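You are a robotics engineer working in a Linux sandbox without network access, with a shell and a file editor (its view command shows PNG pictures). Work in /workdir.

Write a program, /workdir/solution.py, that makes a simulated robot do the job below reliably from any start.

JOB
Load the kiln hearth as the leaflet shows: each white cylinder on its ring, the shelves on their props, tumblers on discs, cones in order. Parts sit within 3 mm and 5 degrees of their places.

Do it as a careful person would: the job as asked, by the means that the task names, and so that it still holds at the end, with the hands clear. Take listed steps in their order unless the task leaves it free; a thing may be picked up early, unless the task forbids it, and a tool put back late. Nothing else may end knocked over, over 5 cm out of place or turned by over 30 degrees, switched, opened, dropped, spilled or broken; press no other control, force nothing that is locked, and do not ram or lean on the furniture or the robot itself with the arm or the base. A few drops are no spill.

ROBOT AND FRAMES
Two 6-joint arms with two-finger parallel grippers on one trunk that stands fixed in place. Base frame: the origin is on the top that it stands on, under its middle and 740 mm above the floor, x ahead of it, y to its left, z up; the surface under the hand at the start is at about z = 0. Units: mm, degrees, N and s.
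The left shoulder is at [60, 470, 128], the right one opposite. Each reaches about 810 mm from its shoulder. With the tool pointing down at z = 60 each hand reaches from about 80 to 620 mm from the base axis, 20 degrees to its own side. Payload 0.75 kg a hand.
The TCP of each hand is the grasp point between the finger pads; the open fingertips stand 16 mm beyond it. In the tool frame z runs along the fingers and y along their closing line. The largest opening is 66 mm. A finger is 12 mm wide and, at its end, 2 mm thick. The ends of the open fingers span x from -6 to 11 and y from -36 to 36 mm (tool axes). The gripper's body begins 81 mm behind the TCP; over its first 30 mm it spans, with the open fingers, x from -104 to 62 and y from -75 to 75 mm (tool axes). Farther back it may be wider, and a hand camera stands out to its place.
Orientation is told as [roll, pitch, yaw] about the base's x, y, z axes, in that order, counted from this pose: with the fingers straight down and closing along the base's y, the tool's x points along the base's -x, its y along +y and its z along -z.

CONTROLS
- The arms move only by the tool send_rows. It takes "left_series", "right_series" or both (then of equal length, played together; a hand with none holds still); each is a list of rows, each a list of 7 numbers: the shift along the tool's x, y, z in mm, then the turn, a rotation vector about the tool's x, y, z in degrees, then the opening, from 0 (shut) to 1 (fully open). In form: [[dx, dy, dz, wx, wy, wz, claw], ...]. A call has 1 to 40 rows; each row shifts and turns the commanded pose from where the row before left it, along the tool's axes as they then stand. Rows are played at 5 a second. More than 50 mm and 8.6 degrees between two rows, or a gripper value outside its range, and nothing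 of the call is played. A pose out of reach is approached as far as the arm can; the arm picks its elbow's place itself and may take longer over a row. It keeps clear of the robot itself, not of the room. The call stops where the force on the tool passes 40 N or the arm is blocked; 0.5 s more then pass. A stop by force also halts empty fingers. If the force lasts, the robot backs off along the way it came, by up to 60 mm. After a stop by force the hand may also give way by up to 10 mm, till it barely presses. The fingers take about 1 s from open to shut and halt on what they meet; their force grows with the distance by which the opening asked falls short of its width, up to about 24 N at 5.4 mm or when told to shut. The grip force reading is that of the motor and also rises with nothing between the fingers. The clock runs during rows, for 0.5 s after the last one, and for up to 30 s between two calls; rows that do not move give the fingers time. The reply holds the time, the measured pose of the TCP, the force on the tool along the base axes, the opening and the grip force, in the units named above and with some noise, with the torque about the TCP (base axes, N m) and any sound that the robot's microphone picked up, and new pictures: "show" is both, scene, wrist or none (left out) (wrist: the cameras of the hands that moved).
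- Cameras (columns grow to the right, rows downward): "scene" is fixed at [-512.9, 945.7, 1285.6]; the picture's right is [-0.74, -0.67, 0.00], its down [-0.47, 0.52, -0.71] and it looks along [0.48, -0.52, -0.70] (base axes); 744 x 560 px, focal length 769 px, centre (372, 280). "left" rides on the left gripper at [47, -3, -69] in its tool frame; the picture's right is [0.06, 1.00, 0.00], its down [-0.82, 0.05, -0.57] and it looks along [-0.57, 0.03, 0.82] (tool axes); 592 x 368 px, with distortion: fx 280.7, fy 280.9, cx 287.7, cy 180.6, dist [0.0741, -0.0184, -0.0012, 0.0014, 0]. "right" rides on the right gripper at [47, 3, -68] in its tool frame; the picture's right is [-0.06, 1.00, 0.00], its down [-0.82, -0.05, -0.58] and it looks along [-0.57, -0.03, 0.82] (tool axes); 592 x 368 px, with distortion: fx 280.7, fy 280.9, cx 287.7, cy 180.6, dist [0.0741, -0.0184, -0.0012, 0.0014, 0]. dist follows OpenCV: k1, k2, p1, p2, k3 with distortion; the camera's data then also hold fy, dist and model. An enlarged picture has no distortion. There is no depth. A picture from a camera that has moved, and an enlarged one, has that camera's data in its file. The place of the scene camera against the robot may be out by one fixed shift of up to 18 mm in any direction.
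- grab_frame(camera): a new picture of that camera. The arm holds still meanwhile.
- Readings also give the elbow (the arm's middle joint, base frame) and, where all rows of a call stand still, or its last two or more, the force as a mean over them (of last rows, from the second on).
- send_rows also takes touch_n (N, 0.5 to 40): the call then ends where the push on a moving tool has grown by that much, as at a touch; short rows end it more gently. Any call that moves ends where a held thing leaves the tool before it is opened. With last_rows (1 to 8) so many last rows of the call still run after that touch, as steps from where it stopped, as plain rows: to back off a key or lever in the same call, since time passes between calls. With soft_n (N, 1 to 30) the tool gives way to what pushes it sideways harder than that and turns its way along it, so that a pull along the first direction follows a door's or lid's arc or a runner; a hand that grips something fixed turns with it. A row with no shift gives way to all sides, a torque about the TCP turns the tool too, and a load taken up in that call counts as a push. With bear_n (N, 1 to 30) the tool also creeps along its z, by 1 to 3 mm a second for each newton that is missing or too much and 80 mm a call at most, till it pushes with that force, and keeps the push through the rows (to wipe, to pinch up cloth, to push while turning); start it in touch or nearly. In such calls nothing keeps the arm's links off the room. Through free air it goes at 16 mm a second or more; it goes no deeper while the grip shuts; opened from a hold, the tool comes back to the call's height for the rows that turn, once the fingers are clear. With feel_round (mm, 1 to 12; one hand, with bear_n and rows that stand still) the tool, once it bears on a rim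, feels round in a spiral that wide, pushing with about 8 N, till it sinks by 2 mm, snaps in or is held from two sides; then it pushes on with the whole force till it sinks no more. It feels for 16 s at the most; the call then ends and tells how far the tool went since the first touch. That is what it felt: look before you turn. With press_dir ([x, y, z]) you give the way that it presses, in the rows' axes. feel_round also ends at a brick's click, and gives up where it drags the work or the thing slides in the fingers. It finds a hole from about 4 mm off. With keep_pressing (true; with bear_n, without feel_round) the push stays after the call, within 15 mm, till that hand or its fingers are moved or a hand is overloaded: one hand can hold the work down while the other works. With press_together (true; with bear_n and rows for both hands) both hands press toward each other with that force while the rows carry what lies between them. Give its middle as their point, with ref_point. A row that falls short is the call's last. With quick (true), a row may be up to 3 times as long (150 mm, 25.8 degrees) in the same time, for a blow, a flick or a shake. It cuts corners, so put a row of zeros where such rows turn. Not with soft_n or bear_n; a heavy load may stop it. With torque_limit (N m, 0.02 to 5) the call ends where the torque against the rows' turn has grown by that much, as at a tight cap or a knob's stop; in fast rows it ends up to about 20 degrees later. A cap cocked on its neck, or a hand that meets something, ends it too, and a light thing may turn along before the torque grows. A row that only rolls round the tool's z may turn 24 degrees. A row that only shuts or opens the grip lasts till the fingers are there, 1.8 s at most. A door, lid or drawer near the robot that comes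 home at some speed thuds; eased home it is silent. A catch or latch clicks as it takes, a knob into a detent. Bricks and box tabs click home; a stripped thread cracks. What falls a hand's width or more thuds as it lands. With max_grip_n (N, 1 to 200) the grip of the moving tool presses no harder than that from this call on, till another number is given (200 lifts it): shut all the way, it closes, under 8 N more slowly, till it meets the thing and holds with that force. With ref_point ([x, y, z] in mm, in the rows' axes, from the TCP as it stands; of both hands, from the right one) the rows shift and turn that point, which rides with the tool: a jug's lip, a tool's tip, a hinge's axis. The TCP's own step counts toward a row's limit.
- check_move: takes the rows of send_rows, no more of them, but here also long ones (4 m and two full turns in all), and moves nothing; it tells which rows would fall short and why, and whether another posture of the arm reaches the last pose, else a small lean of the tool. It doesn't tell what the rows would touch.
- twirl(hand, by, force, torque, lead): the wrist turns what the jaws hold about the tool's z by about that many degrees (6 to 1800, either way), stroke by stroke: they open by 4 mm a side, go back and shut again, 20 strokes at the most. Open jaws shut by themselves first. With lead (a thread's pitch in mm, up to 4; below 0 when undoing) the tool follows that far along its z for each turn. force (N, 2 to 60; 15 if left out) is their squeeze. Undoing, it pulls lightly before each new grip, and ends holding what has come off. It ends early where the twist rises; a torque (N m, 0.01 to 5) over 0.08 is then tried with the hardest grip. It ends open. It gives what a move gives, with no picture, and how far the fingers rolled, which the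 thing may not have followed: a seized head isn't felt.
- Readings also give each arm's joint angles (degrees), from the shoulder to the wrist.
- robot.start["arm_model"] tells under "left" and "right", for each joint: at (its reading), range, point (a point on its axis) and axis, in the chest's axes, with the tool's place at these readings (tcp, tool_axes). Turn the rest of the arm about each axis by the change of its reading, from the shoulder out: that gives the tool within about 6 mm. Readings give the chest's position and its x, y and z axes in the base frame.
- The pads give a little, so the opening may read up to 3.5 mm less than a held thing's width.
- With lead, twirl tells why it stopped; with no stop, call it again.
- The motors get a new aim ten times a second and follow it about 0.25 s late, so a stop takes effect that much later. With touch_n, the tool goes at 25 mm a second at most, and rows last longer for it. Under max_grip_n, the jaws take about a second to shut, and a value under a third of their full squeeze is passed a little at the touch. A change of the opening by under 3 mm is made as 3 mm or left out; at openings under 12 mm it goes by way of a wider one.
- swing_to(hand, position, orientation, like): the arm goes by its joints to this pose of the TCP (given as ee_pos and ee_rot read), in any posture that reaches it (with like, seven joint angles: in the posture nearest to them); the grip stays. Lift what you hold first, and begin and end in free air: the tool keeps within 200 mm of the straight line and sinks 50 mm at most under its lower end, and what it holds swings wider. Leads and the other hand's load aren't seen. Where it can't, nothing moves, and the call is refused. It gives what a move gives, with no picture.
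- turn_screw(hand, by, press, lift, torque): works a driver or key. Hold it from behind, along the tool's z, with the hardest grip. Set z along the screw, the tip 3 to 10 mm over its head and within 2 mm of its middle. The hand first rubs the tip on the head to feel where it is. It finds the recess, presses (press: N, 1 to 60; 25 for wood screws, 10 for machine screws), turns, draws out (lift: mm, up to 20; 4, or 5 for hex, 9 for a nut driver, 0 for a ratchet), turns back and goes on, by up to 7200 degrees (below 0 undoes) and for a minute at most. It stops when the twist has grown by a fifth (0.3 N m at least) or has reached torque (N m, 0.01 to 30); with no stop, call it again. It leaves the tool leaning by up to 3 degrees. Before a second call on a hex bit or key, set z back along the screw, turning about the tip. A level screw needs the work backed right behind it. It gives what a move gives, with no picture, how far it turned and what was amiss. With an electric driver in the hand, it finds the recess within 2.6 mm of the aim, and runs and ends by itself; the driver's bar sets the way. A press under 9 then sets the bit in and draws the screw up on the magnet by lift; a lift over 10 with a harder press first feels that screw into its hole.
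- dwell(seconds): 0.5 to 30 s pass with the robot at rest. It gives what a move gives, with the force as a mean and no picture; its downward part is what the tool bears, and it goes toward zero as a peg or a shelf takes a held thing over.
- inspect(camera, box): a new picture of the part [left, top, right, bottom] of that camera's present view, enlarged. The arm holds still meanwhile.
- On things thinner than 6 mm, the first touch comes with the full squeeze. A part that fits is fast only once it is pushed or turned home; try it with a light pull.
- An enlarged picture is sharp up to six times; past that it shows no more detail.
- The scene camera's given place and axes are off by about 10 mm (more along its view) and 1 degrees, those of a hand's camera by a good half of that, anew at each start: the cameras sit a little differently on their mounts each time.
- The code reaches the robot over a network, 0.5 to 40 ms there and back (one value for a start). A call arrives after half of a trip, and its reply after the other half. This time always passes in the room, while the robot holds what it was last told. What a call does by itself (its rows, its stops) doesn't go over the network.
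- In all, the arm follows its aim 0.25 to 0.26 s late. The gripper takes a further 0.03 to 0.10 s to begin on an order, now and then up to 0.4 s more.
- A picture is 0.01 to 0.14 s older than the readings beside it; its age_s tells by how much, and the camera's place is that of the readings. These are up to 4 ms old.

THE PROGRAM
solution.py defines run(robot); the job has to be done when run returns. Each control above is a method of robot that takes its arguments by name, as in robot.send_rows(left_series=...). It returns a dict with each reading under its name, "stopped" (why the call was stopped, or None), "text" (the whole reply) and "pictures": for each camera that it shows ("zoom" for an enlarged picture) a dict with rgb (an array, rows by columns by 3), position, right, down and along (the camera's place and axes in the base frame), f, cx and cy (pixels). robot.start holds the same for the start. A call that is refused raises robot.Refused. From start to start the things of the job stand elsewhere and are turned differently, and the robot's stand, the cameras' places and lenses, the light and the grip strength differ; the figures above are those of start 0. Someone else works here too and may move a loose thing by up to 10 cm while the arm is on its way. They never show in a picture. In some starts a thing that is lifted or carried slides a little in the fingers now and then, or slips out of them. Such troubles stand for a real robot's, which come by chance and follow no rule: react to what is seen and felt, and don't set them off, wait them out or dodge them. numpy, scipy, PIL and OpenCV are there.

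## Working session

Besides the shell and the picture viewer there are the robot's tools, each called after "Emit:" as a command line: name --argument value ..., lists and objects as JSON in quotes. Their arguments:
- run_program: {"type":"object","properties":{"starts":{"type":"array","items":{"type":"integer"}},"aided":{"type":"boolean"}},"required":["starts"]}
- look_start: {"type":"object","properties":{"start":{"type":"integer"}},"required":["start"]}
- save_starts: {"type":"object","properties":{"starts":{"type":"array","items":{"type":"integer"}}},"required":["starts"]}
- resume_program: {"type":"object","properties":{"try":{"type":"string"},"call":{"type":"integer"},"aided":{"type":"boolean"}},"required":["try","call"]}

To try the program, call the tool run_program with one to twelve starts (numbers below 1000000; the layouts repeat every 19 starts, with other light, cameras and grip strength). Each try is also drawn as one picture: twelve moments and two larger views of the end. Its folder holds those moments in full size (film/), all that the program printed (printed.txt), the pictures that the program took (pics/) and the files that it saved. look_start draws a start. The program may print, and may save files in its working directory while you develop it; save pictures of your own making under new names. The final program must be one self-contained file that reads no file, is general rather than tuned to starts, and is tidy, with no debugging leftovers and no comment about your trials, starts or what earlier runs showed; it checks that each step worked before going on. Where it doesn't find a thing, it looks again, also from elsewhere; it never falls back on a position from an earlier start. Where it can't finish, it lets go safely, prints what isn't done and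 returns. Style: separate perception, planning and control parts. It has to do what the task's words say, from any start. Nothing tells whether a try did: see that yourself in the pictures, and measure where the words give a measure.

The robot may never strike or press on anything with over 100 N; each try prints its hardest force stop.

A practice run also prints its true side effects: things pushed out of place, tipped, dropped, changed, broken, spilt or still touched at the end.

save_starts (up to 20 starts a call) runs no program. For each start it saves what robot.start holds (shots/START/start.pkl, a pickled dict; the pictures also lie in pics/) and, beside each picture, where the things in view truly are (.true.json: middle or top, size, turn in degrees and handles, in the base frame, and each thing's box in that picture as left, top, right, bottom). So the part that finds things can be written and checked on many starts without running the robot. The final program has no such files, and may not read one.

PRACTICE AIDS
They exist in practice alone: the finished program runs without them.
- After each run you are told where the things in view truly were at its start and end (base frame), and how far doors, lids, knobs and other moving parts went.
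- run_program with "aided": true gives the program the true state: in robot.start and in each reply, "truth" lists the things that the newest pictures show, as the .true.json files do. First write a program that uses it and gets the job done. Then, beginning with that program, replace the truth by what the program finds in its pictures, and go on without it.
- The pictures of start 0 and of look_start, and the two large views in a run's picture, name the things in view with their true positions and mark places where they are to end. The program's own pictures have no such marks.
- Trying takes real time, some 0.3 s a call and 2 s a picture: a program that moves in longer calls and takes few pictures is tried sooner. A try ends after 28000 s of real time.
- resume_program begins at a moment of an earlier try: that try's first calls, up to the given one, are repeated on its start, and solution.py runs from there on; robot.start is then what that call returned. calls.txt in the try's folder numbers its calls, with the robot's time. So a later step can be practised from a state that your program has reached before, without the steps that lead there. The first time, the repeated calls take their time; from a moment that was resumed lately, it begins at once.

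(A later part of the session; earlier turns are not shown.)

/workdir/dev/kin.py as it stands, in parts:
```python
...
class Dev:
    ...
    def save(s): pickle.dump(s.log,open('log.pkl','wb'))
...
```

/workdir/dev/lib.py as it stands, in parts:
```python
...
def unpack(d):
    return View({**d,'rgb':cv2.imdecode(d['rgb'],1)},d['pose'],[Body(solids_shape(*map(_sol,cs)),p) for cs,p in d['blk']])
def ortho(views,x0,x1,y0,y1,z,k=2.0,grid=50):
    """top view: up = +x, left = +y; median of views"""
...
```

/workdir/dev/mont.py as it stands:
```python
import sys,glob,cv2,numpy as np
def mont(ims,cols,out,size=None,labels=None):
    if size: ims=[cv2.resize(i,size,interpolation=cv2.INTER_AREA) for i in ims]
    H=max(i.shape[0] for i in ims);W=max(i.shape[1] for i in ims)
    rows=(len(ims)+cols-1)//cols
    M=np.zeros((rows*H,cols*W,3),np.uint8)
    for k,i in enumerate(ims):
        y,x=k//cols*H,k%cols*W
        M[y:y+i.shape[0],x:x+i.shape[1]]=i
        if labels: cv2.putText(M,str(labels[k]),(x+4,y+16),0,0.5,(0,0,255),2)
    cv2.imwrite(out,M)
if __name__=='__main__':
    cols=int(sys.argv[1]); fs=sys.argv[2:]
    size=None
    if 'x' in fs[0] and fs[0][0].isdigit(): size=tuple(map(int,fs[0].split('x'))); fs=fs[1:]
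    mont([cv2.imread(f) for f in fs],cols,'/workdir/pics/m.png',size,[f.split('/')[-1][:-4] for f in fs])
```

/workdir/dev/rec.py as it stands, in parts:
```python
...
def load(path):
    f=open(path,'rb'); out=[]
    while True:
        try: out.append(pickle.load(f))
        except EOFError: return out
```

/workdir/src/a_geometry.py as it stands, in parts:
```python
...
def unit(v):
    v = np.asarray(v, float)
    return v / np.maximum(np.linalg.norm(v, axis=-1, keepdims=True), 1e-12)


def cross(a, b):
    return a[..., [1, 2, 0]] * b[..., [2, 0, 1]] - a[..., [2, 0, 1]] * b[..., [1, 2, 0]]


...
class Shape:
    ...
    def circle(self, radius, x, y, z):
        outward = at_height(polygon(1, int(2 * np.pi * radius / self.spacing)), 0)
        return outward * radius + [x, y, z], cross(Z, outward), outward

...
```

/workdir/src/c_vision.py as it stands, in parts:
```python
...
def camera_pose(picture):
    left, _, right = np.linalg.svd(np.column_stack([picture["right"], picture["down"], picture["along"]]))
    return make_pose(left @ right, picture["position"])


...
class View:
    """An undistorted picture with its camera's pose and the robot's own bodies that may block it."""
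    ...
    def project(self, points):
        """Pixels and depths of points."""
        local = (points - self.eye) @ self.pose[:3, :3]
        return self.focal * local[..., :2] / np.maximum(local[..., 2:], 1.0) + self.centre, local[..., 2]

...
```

View /workdir/pics/m.png

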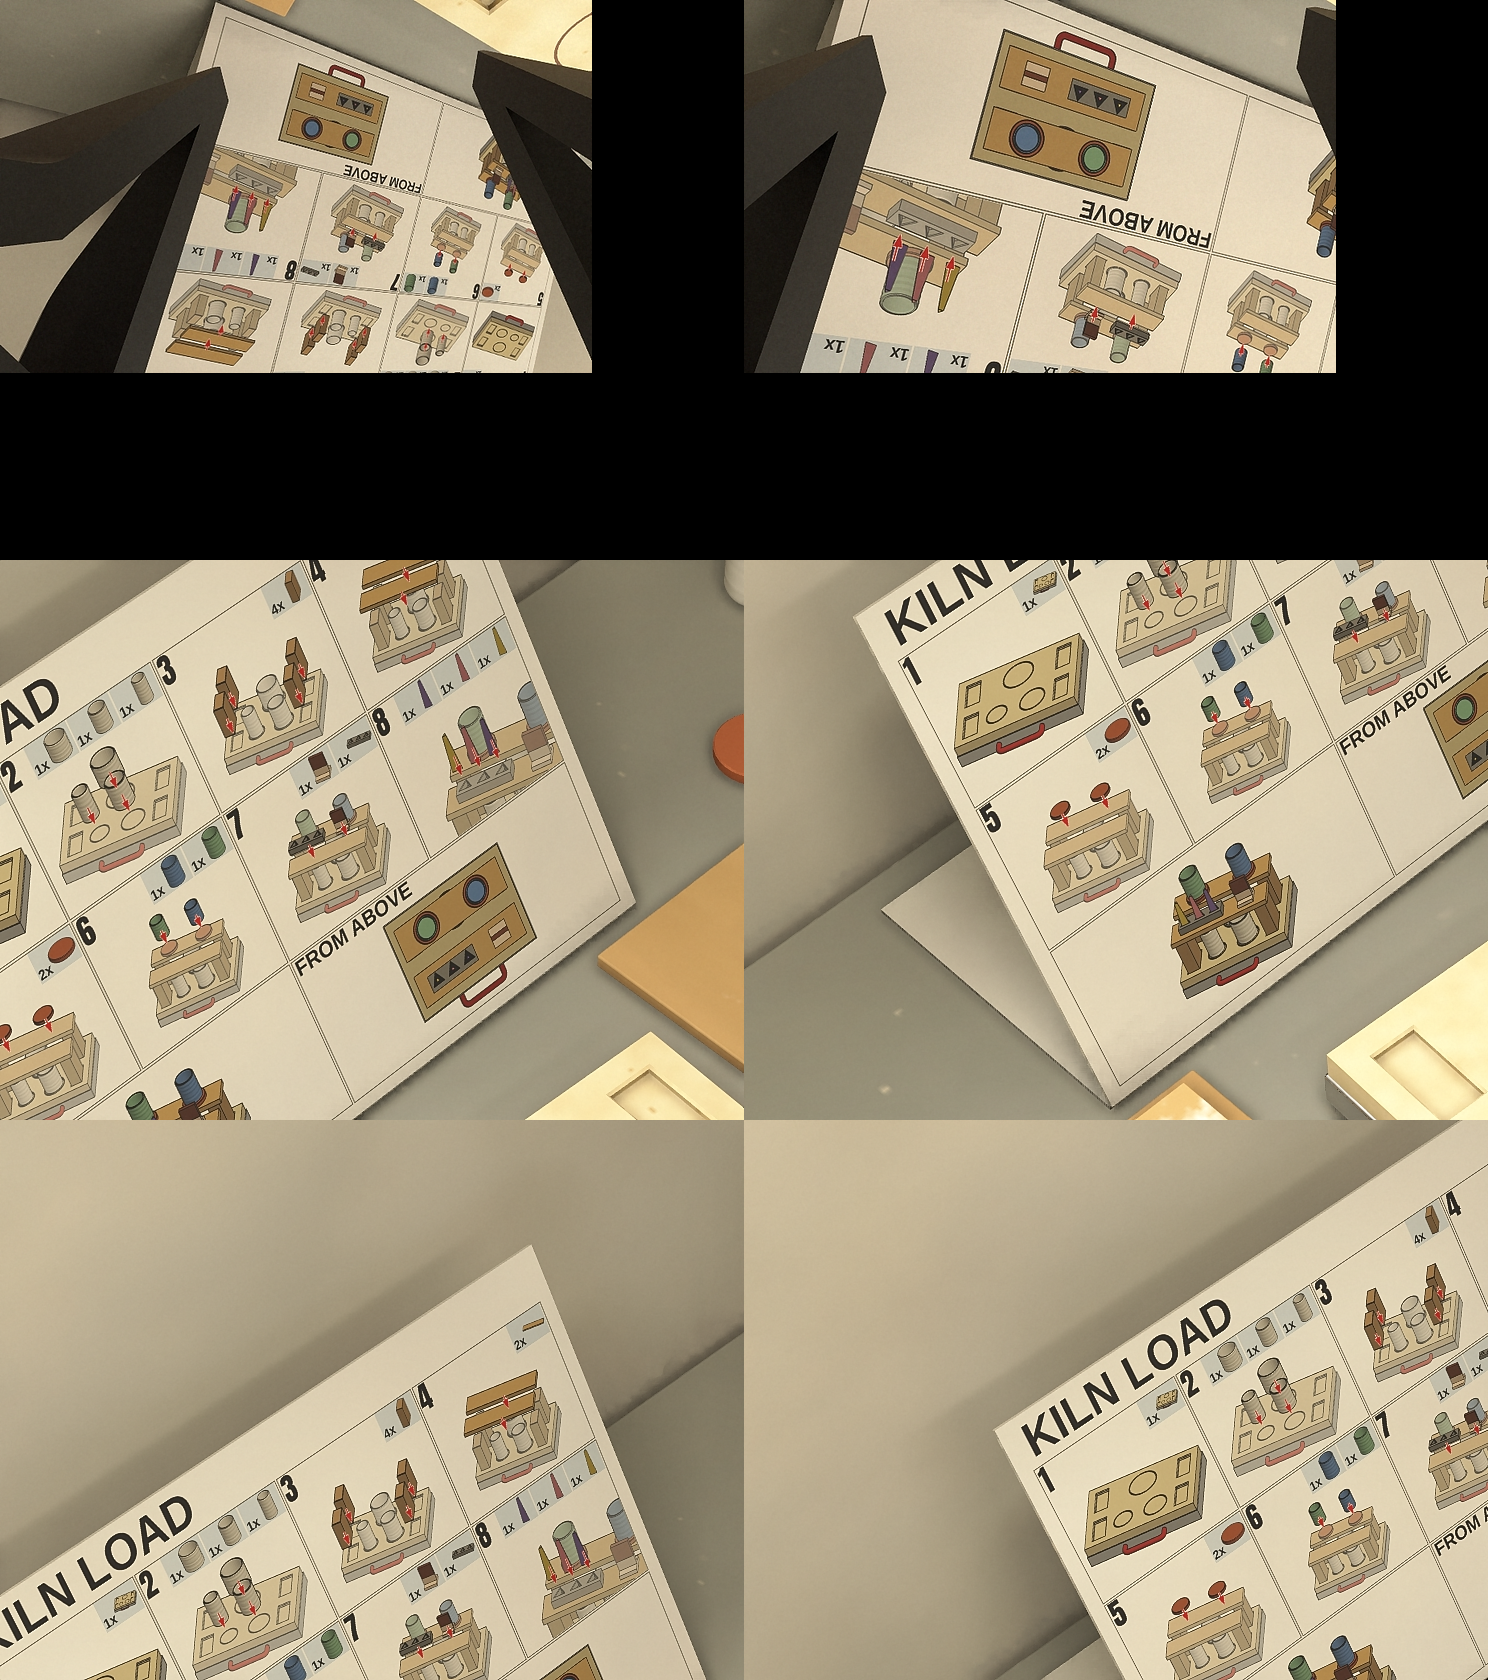

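```bash
cd /workdir; cat > dev/t1.py <<'E'
from lib import *
S=pickle.load(open('/workdir/data/s1.pkl','rb'))
ref=cv2.imdecode(S['leaf_scene'][0]['rgb'],1)
k=5.0
def px(x,y): return [(170-y)*k,(130-x)*k]
src=np.float32([[384,362],[498,283],[537,372],[425,461]])
dst=np.float32([px(90,127),px(90,-127),px(-90,-127),px(-90,127)])
H0=cv2.getPerspectiveTransform(src,dst)
sift=cv2.SIFT_create(); g=lambda im:cv2.resize(cv2.cvtColor(im,cv2.COLOR_RGB2GRAY),None,fx=2,fy=2,interpolation=cv2.INTER_CUBIC)
k0,d0=sift.detectAndCompute(g(ref),None)
out=[];lab=[];big={}
for s in [0,1,2,3,4,5,6,7,8,9,11,12,13,14,15,16]:
    S=pickle.load(open(f'/workdir/data/s{s}.pkl','rb')); best=None
    for d in S.get('leaf_right',[])+S.get('leaf_scene',[])+S['scene']:
        im=cv2.imdecode(d['rgb'],1); k1,d1=sift.detectAndCompute(g(im),None)
        if d1 is None or len(d1)<20: continue
        m=[a for a,b in cv2.BFMatcher().knnMatch(d1,d0,k=2) if a.distance<.8*b.distance]
        if len(m)<15: continue
        H,inl=cv2.findHomography(np.float32([k1[a.queryIdx].pt for a in m])/2-.25,np.float32([k0[a.trainIdx].pt for a in m])/2-.25,cv2.RANSAC,2)
        if H is None or inl.sum()<20: continue
        c=cv2.perspectiveTransform(dst[None],np.linalg.inv(H0@H))[0]
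        if c.min()<0 or (c>im.shape[1::-1]).any(): continue
        area=cv2.contourArea(c)
        w=cv2.warpPerspective(im,H0@H,(1700,1350),flags=cv2.INTER_CUBIC)
        big.setdefault(s,[]).append((area,cv2.imencode('.png',w)[1]))
        if best is None or area>best[0]: best=area,w
    if best: out.append(cv2.resize(best[1][:,:,::-1],None,fx=.22,fy=.22,interpolation=cv2.INTER_AREA)); lab.append(s); print(s,best[0])
pickle.dump(big,open('/workdir/data/leafbig.pkl','wb'))
mont(out,4,'/workdir/pics/m.png',labels=lab)
E
cd dev; python t1.py
```

```text
0 14864.897191682365
1 20121.14188658478
2 24644.375051568495
3 20945.139217550168
4 19844.791962596355
5 19496.935993654188
6 22711.013930636924
7 19766.184597050247
8 20102.209629292338
9 20566.276242528926
11 18649.75991656969
12 18061.40687928017
13 25000.150099749313
14 24298.235825671727
15 18990.494443778414
16 28199.78419774468
```

View /workdir/pics/m.png

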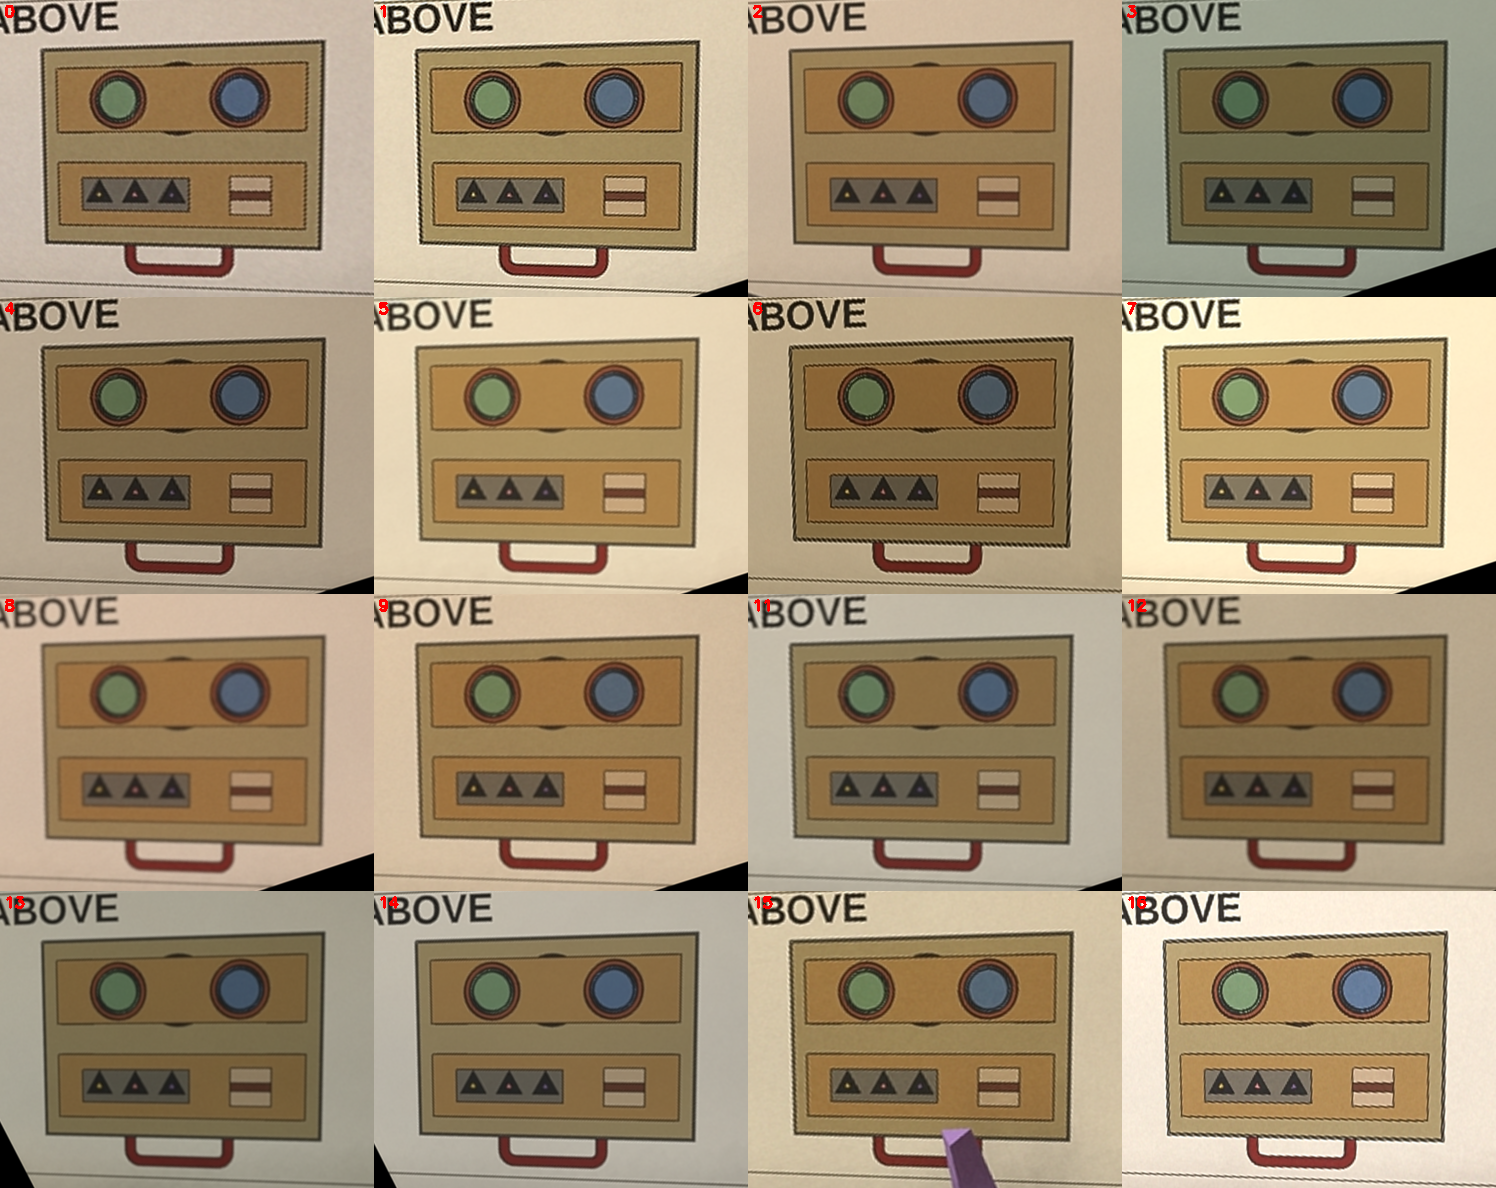

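```bash
cd /workdir; cat > dev/t2.py <<'E'
from lib import *
big=pickle.load(open('/workdir/data/leafbig.pkl','rb'))
ims=[cv2.imdecode(b,1) for s in big for a,b in big[s] if s!=15 and a>15000]
ref=cv2.cvtColor(cv2.imdecode(max(big[1],key=lambda t:t[0])[1],1),cv2.COLOR_RGB2GRAY).astype(np.float32)
A=0;n=0
mask=np.zeros(ref.shape,np.uint8); mask[130:1280,140:1540]=1
for im in ims:
    g=cv2.cvtColor(im,cv2.COLOR_RGB2GRAY).astype(np.float32)
    try: cc,H=cv2.findTransformECC(ref[::2,::2],g[::2,::2],np.eye(3,dtype=np.float32),cv2.MOTION_HOMOGRAPHY,(3,40,1e-5),mask[::2,::2],5)
    except Exception as e: continue
    if cc<.96: continue
    H=np.diag([2,2,1.])@H@np.diag([.5,.5,1])
    w=cv2.warpPerspective(im,H,(1700,1350),flags=cv2.INTER_CUBIC|cv2.WARP_INVERSE_MAP).astype(np.float32)
    A=A+w/w[300:1000,300:1400].mean(); n+=1
print(n); A=A/n*120
from scipy.ndimage import map_coordinates
G=A.mean(2)
def line(p,q):
    p,q=np.array(p,float),np.array(q,float); t=unit(q-p); nn=t[::-1]*[1,-1]; P=[]
    for s in np.linspace(.06,.94,60):
        o=np.arange(-14,14.1,.25); pts=p+s*(q-p)+o[:,None]*nn; v=map_coordinates(G,pts.T[::-1],order=1); P.append(pts[v.argmin()])
    vx,vy,x,y=cv2.fitLine(np.float32(P),cv2.DIST_L1,0,.01,.01).ravel(); return np.cross([x,y,1],[x+vx,y+vy,1])
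c=[[258,315],[1395,283],[1385,1043],[270,1022]]
L=[line(c[i],c[(i+1)%4]) for i in range(4)]
C=[np.cross(L[i-1],L[i]) for i in range(4)]; C=np.float32([p[:2]/p[2] for p in C]); print(C)
k=5.0
def px(x,y): return [(170-y)*k,(130-x)*k]
H=cv2.getPerspectiveTransform(C,np.float32([px(72,113),px(72,-113),px(-72,-113),px(-72,113)]))
W=cv2.warpPerspective(A,H,(1700,1350),flags=cv2.INTER_CUBIC)
W=W+1.2*(W-cv2.GaussianBlur(W,(0,0),4))
np.save('/workdir/data/leaf.npy',W)
G=W.mean(2)
from scipy.signal import find_peaks
def prof(name,x0,x1,y0,y1):
    (c0,r0),(c1,r1)=np.int32(px(x1,y1)),np.int32(px(x0,y0)); B=G[r0:r1,c0:c1]
    if x1-x0>y1-y0: v=B.mean(1); co=130-(r0+np.arange(len(v)))/k
    else: v=B.mean(0); co=170-(c0+np.arange(len(v)))/k
    print(name,co[find_peaks(-v,prominence=6)[0]])
prof('x through empty',-100,100,100,108); prof('y through gap',-8,8,-140,140)
prof('y discs',41,45,-120,120); prof('x green',0,90,54,58); prof('x blue',0,90,-58,-54)
prof('y plaque',-56.5,-54,-120,120); prof('x plaque',-80,-5,57,59);prof('y tile',-36,-31,-120,-20); prof('x tile',-80,-5,-72,-52)
im=np.clip(W,0,255).astype(np.uint8)[:,:,::-1].copy()
for y in range(-130,131,10): cv2.putText(im,str(y),(int(px(0,y)[0])-10,640),0,.35,(255,0,0)); im[645:655,int(px(0,y)[0])]=(255,0,0)
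for x in range(-90,91,10): cv2.putText(im,str(x),(140,int(px(x,0)[1])+4),0,.35,(255,0,0)); im[int(px(x,0)[1]),170:190]=(255,0,0)
cv2.imwrite('/workdir/pics/m.png',im[150:1300,120:1560])
E
cd dev; python t2.py
```

```text
14
[[ 257.08  313.99]
 [1399.    285.51]
 [1387.9  1043.61]
 [ 272.45 1022.23]]
x through empty [ 88.8  76.2  72.   18.   13.8  -9.6 -13.8 -68.  -72.2 -76.4 -89. ]
y through gap [ 126.  -121.4 -126. ]
y discs [ 113.    85.8   80.4   76.    72.8   42.2   37.4   34.2   29.8  -25.   -29.8  -34.4  -37.4  -68.2  -72.8  -76.   -80.6 -109.  -113.2]
x green [88.8 76.  72.  68.2 63.8 60.6 29.8 25.4 22.2 17.8 14.2]
x blue [89.  84.2 72.  68.2 63.8 60.8 56.4 25.4 22.2 17.8 14. ]
y plaque [ 113.   108.4   90.    33.2   -9.8  -14.   -46.8  -51.2  -83.4 -108.8 -113. ]
x plaque [-14.  -24.  -28.  -32.2 -58.  -62.  -72. ]
y tile [ -46.8  -79.2  -83.4 -108.8 -113. ]
x tile [-14.  -18.  -25.8 -35.4 -39.8 -46.4 -50.8 -60.4 -68.  -72. ]
```

View /workdir/pics/m.png

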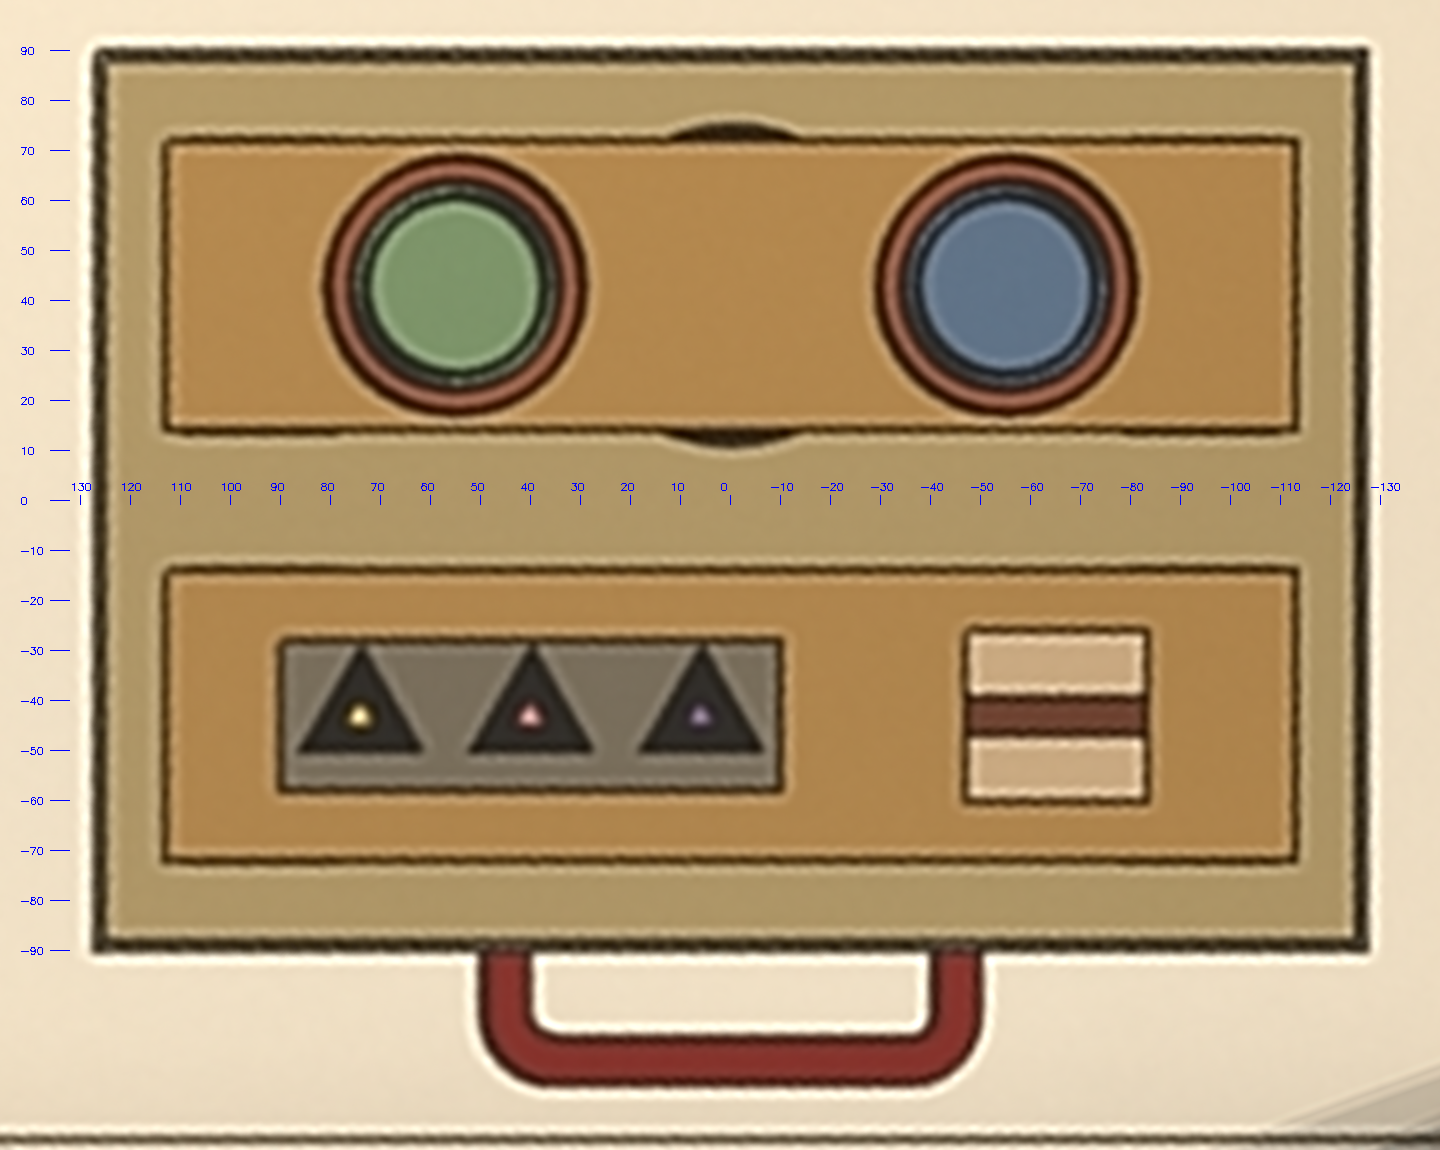

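```bash
cd /workdir
cat > dev/t1.py <<'E'
from lib import *
L=pickle.load(open('/workdir/runs/005_start16/log.pkl','rb'))
print(len(L),[ (x[0]) for x in L][:80])
zs=[r['pictures']['zoom'] for k,a,r in L if 'zoom' in r.get('pictures',{})]
print(len(zs),[z['rgb'].shape for z in zs][:3])
mont([z['rgb'][:,:,::-1] for z in zs],5,'/workdir/pics/m.png',size=(372,260),labels=list(range(len(zs))))
E
cd dev; python t1.py
```

```text
39 ['start', 'go', 'go', 'zoom', 'zoom', 'zoom', 'zoom', 'zoom', 'zoom', 'zoom', 'zoom', 'go', 'go', 'go', 'go', 'go', 'go', 'zoom', 'go', 'go', 'go', 'zoom', 'go', 'go', 'go', 'zoom', 'go', 'go', 'go', 'zoom', 'go', 'go', 'go', 'zoom', 'go', 'go', 'go', 'zoom', 'go']
14 [(560, 744, 3), (560, 744, 3), (560, 744, 3)]
```

View /workdir/pics/m.png

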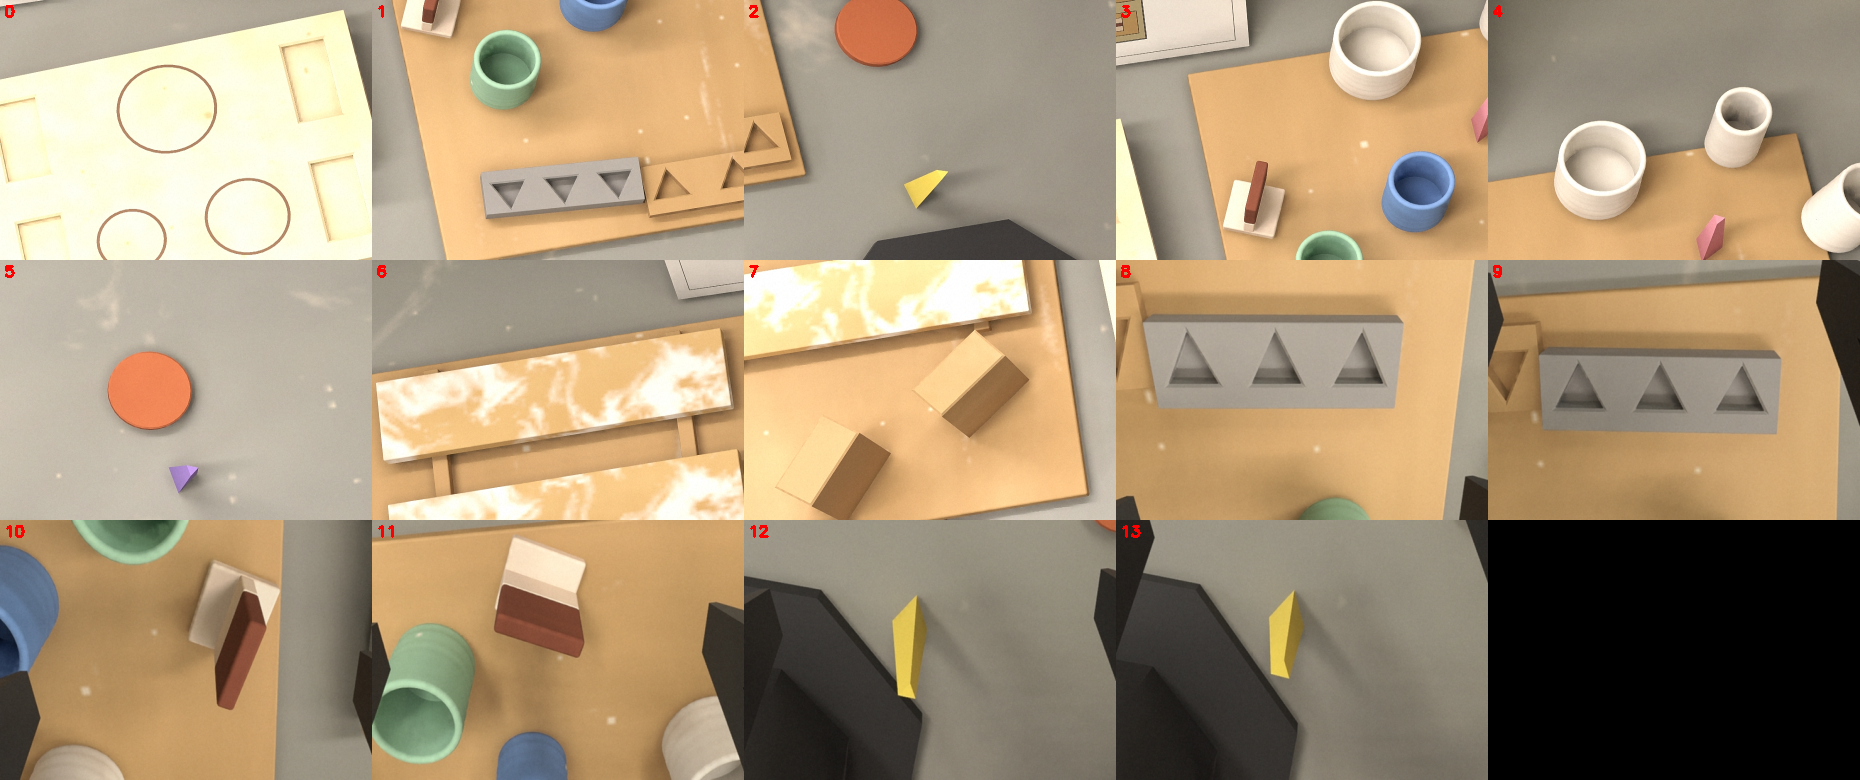

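```bash
cd /workdir; cat > dev/t1.py <<'E'
from lib import *
L=pickle.load(open('/workdir/runs/005_start16/log.pkl','rb'))
zs=[r['pictures']['zoom']['rgb'][:,:,::-1] for k,a,r in L if 'zoom' in r.get('pictures',{})]
def crop(i,x0,y0,x1,y1):
    im=zs[i]; h,w=im.shape[:2]; c=im[int(y0/260*h):int(y1/260*h),int(x0/372*w):int(x1/372*w)]; k=min(480/c.shape[0],500/c.shape[1]); return cv2.resize(c,None,fx=k,fy=k,interpolation=cv2.INTER_CUBIC)
mont([crop(10,170,20,300,200),crop(11,100,0,240,150),crop(3,90,145,190,250),crop(8,15,40,200,160),crop(12,120,60,210,190),crop(7,150,55,300,190)],3,'/workdir/pics/m.png')
E
cd dev; python t1.py
```

```text
(no output)
```

View /workdir/pics/m.png

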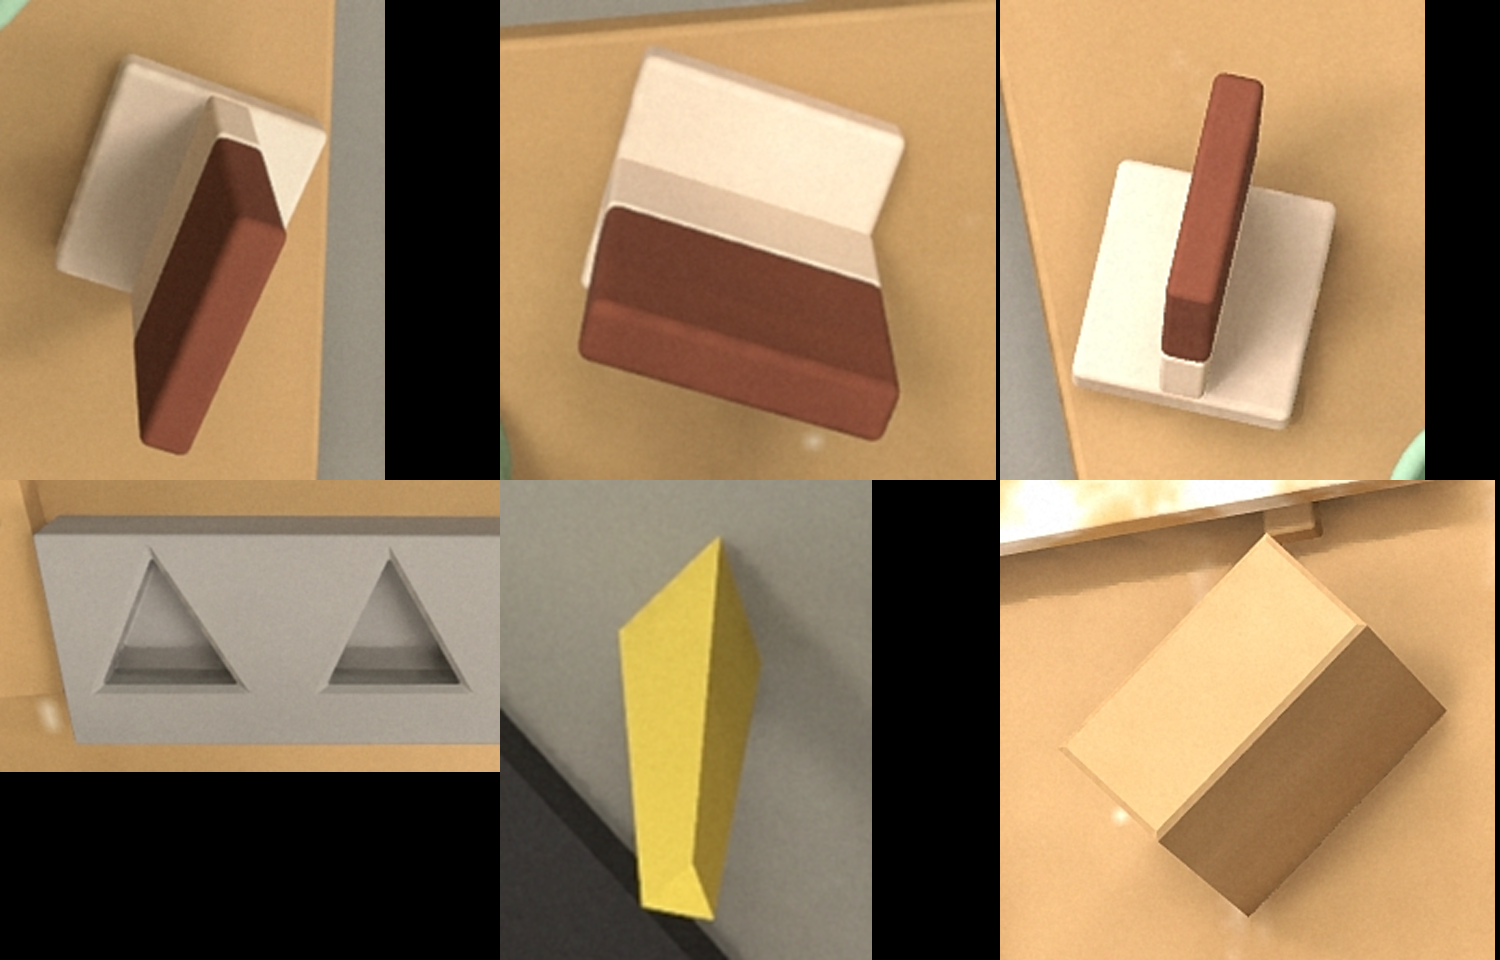

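```bash
cd /workdir; cat > dev/t1.py <<'E'
from lib import *
S=pickle.load(open('/workdir/data/s0.pkl','rb'))
vs=[unpack(d) for w in S['wrist'] for d in w]+[unpack(d) for d in S['scene']]
cv2.imwrite('/workdir/pics/m.png',ortho(vs,-100,800,-760,760,5,1.1))
E
cd dev; python t1.py
```

```text
(no output)
```

View /workdir/pics/m.png

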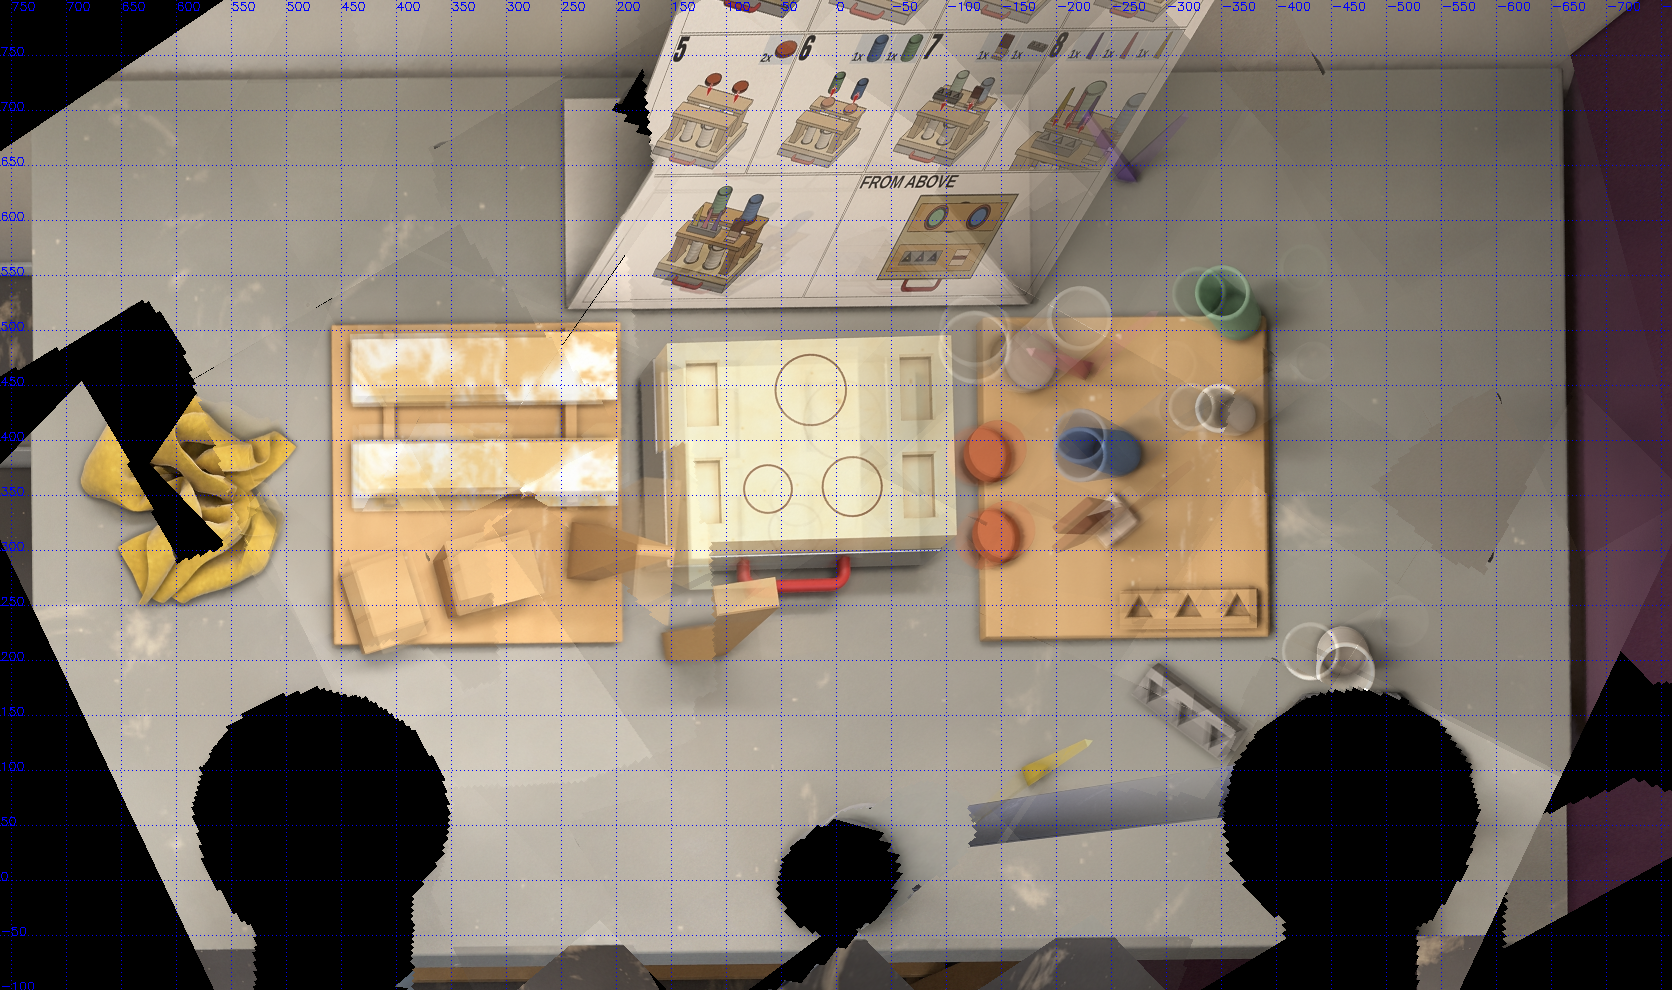

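```bash
cd /workdir; cat > dev/t1.py <<'E'
from lib import *
# mast axis from scene pictures of different starts
ims=[];
for s in (0,1,3,7,9,13):
    st=pickle.load(open(f'/workdir/shots/{s}/start.pkl','rb')); p=st['pictures']['scene']; v=View(p,camera_pose(p))
    im=p['rgb'][:,:,::-1].copy()
    for z in range(0,900,100):
        for x,c in ((0,(0,0,255)),(-100,(0,255,0)),(-200,(255,0,0))):
            u=v.project(np.array([x,0,z],float))[0]; cv2.circle(im,tuple(int(a) for a in u),2,c,-1)
    ims.append(im[:460,200:]); print(s,p['position'])
mont(ims,3,'/workdir/pics/m.png')
E
cd dev; python t1.py
```

```text
0 [-512.9  945.7 1285.6]
1 [-475.3  708.1 1546.7]
3 [-159.2  566.7 1245.3]
7 [-104.5  325.5  992.9]
9 [ -27.1 -579.9  947.4]
13 [-497.9  872.1 1317. ]
```

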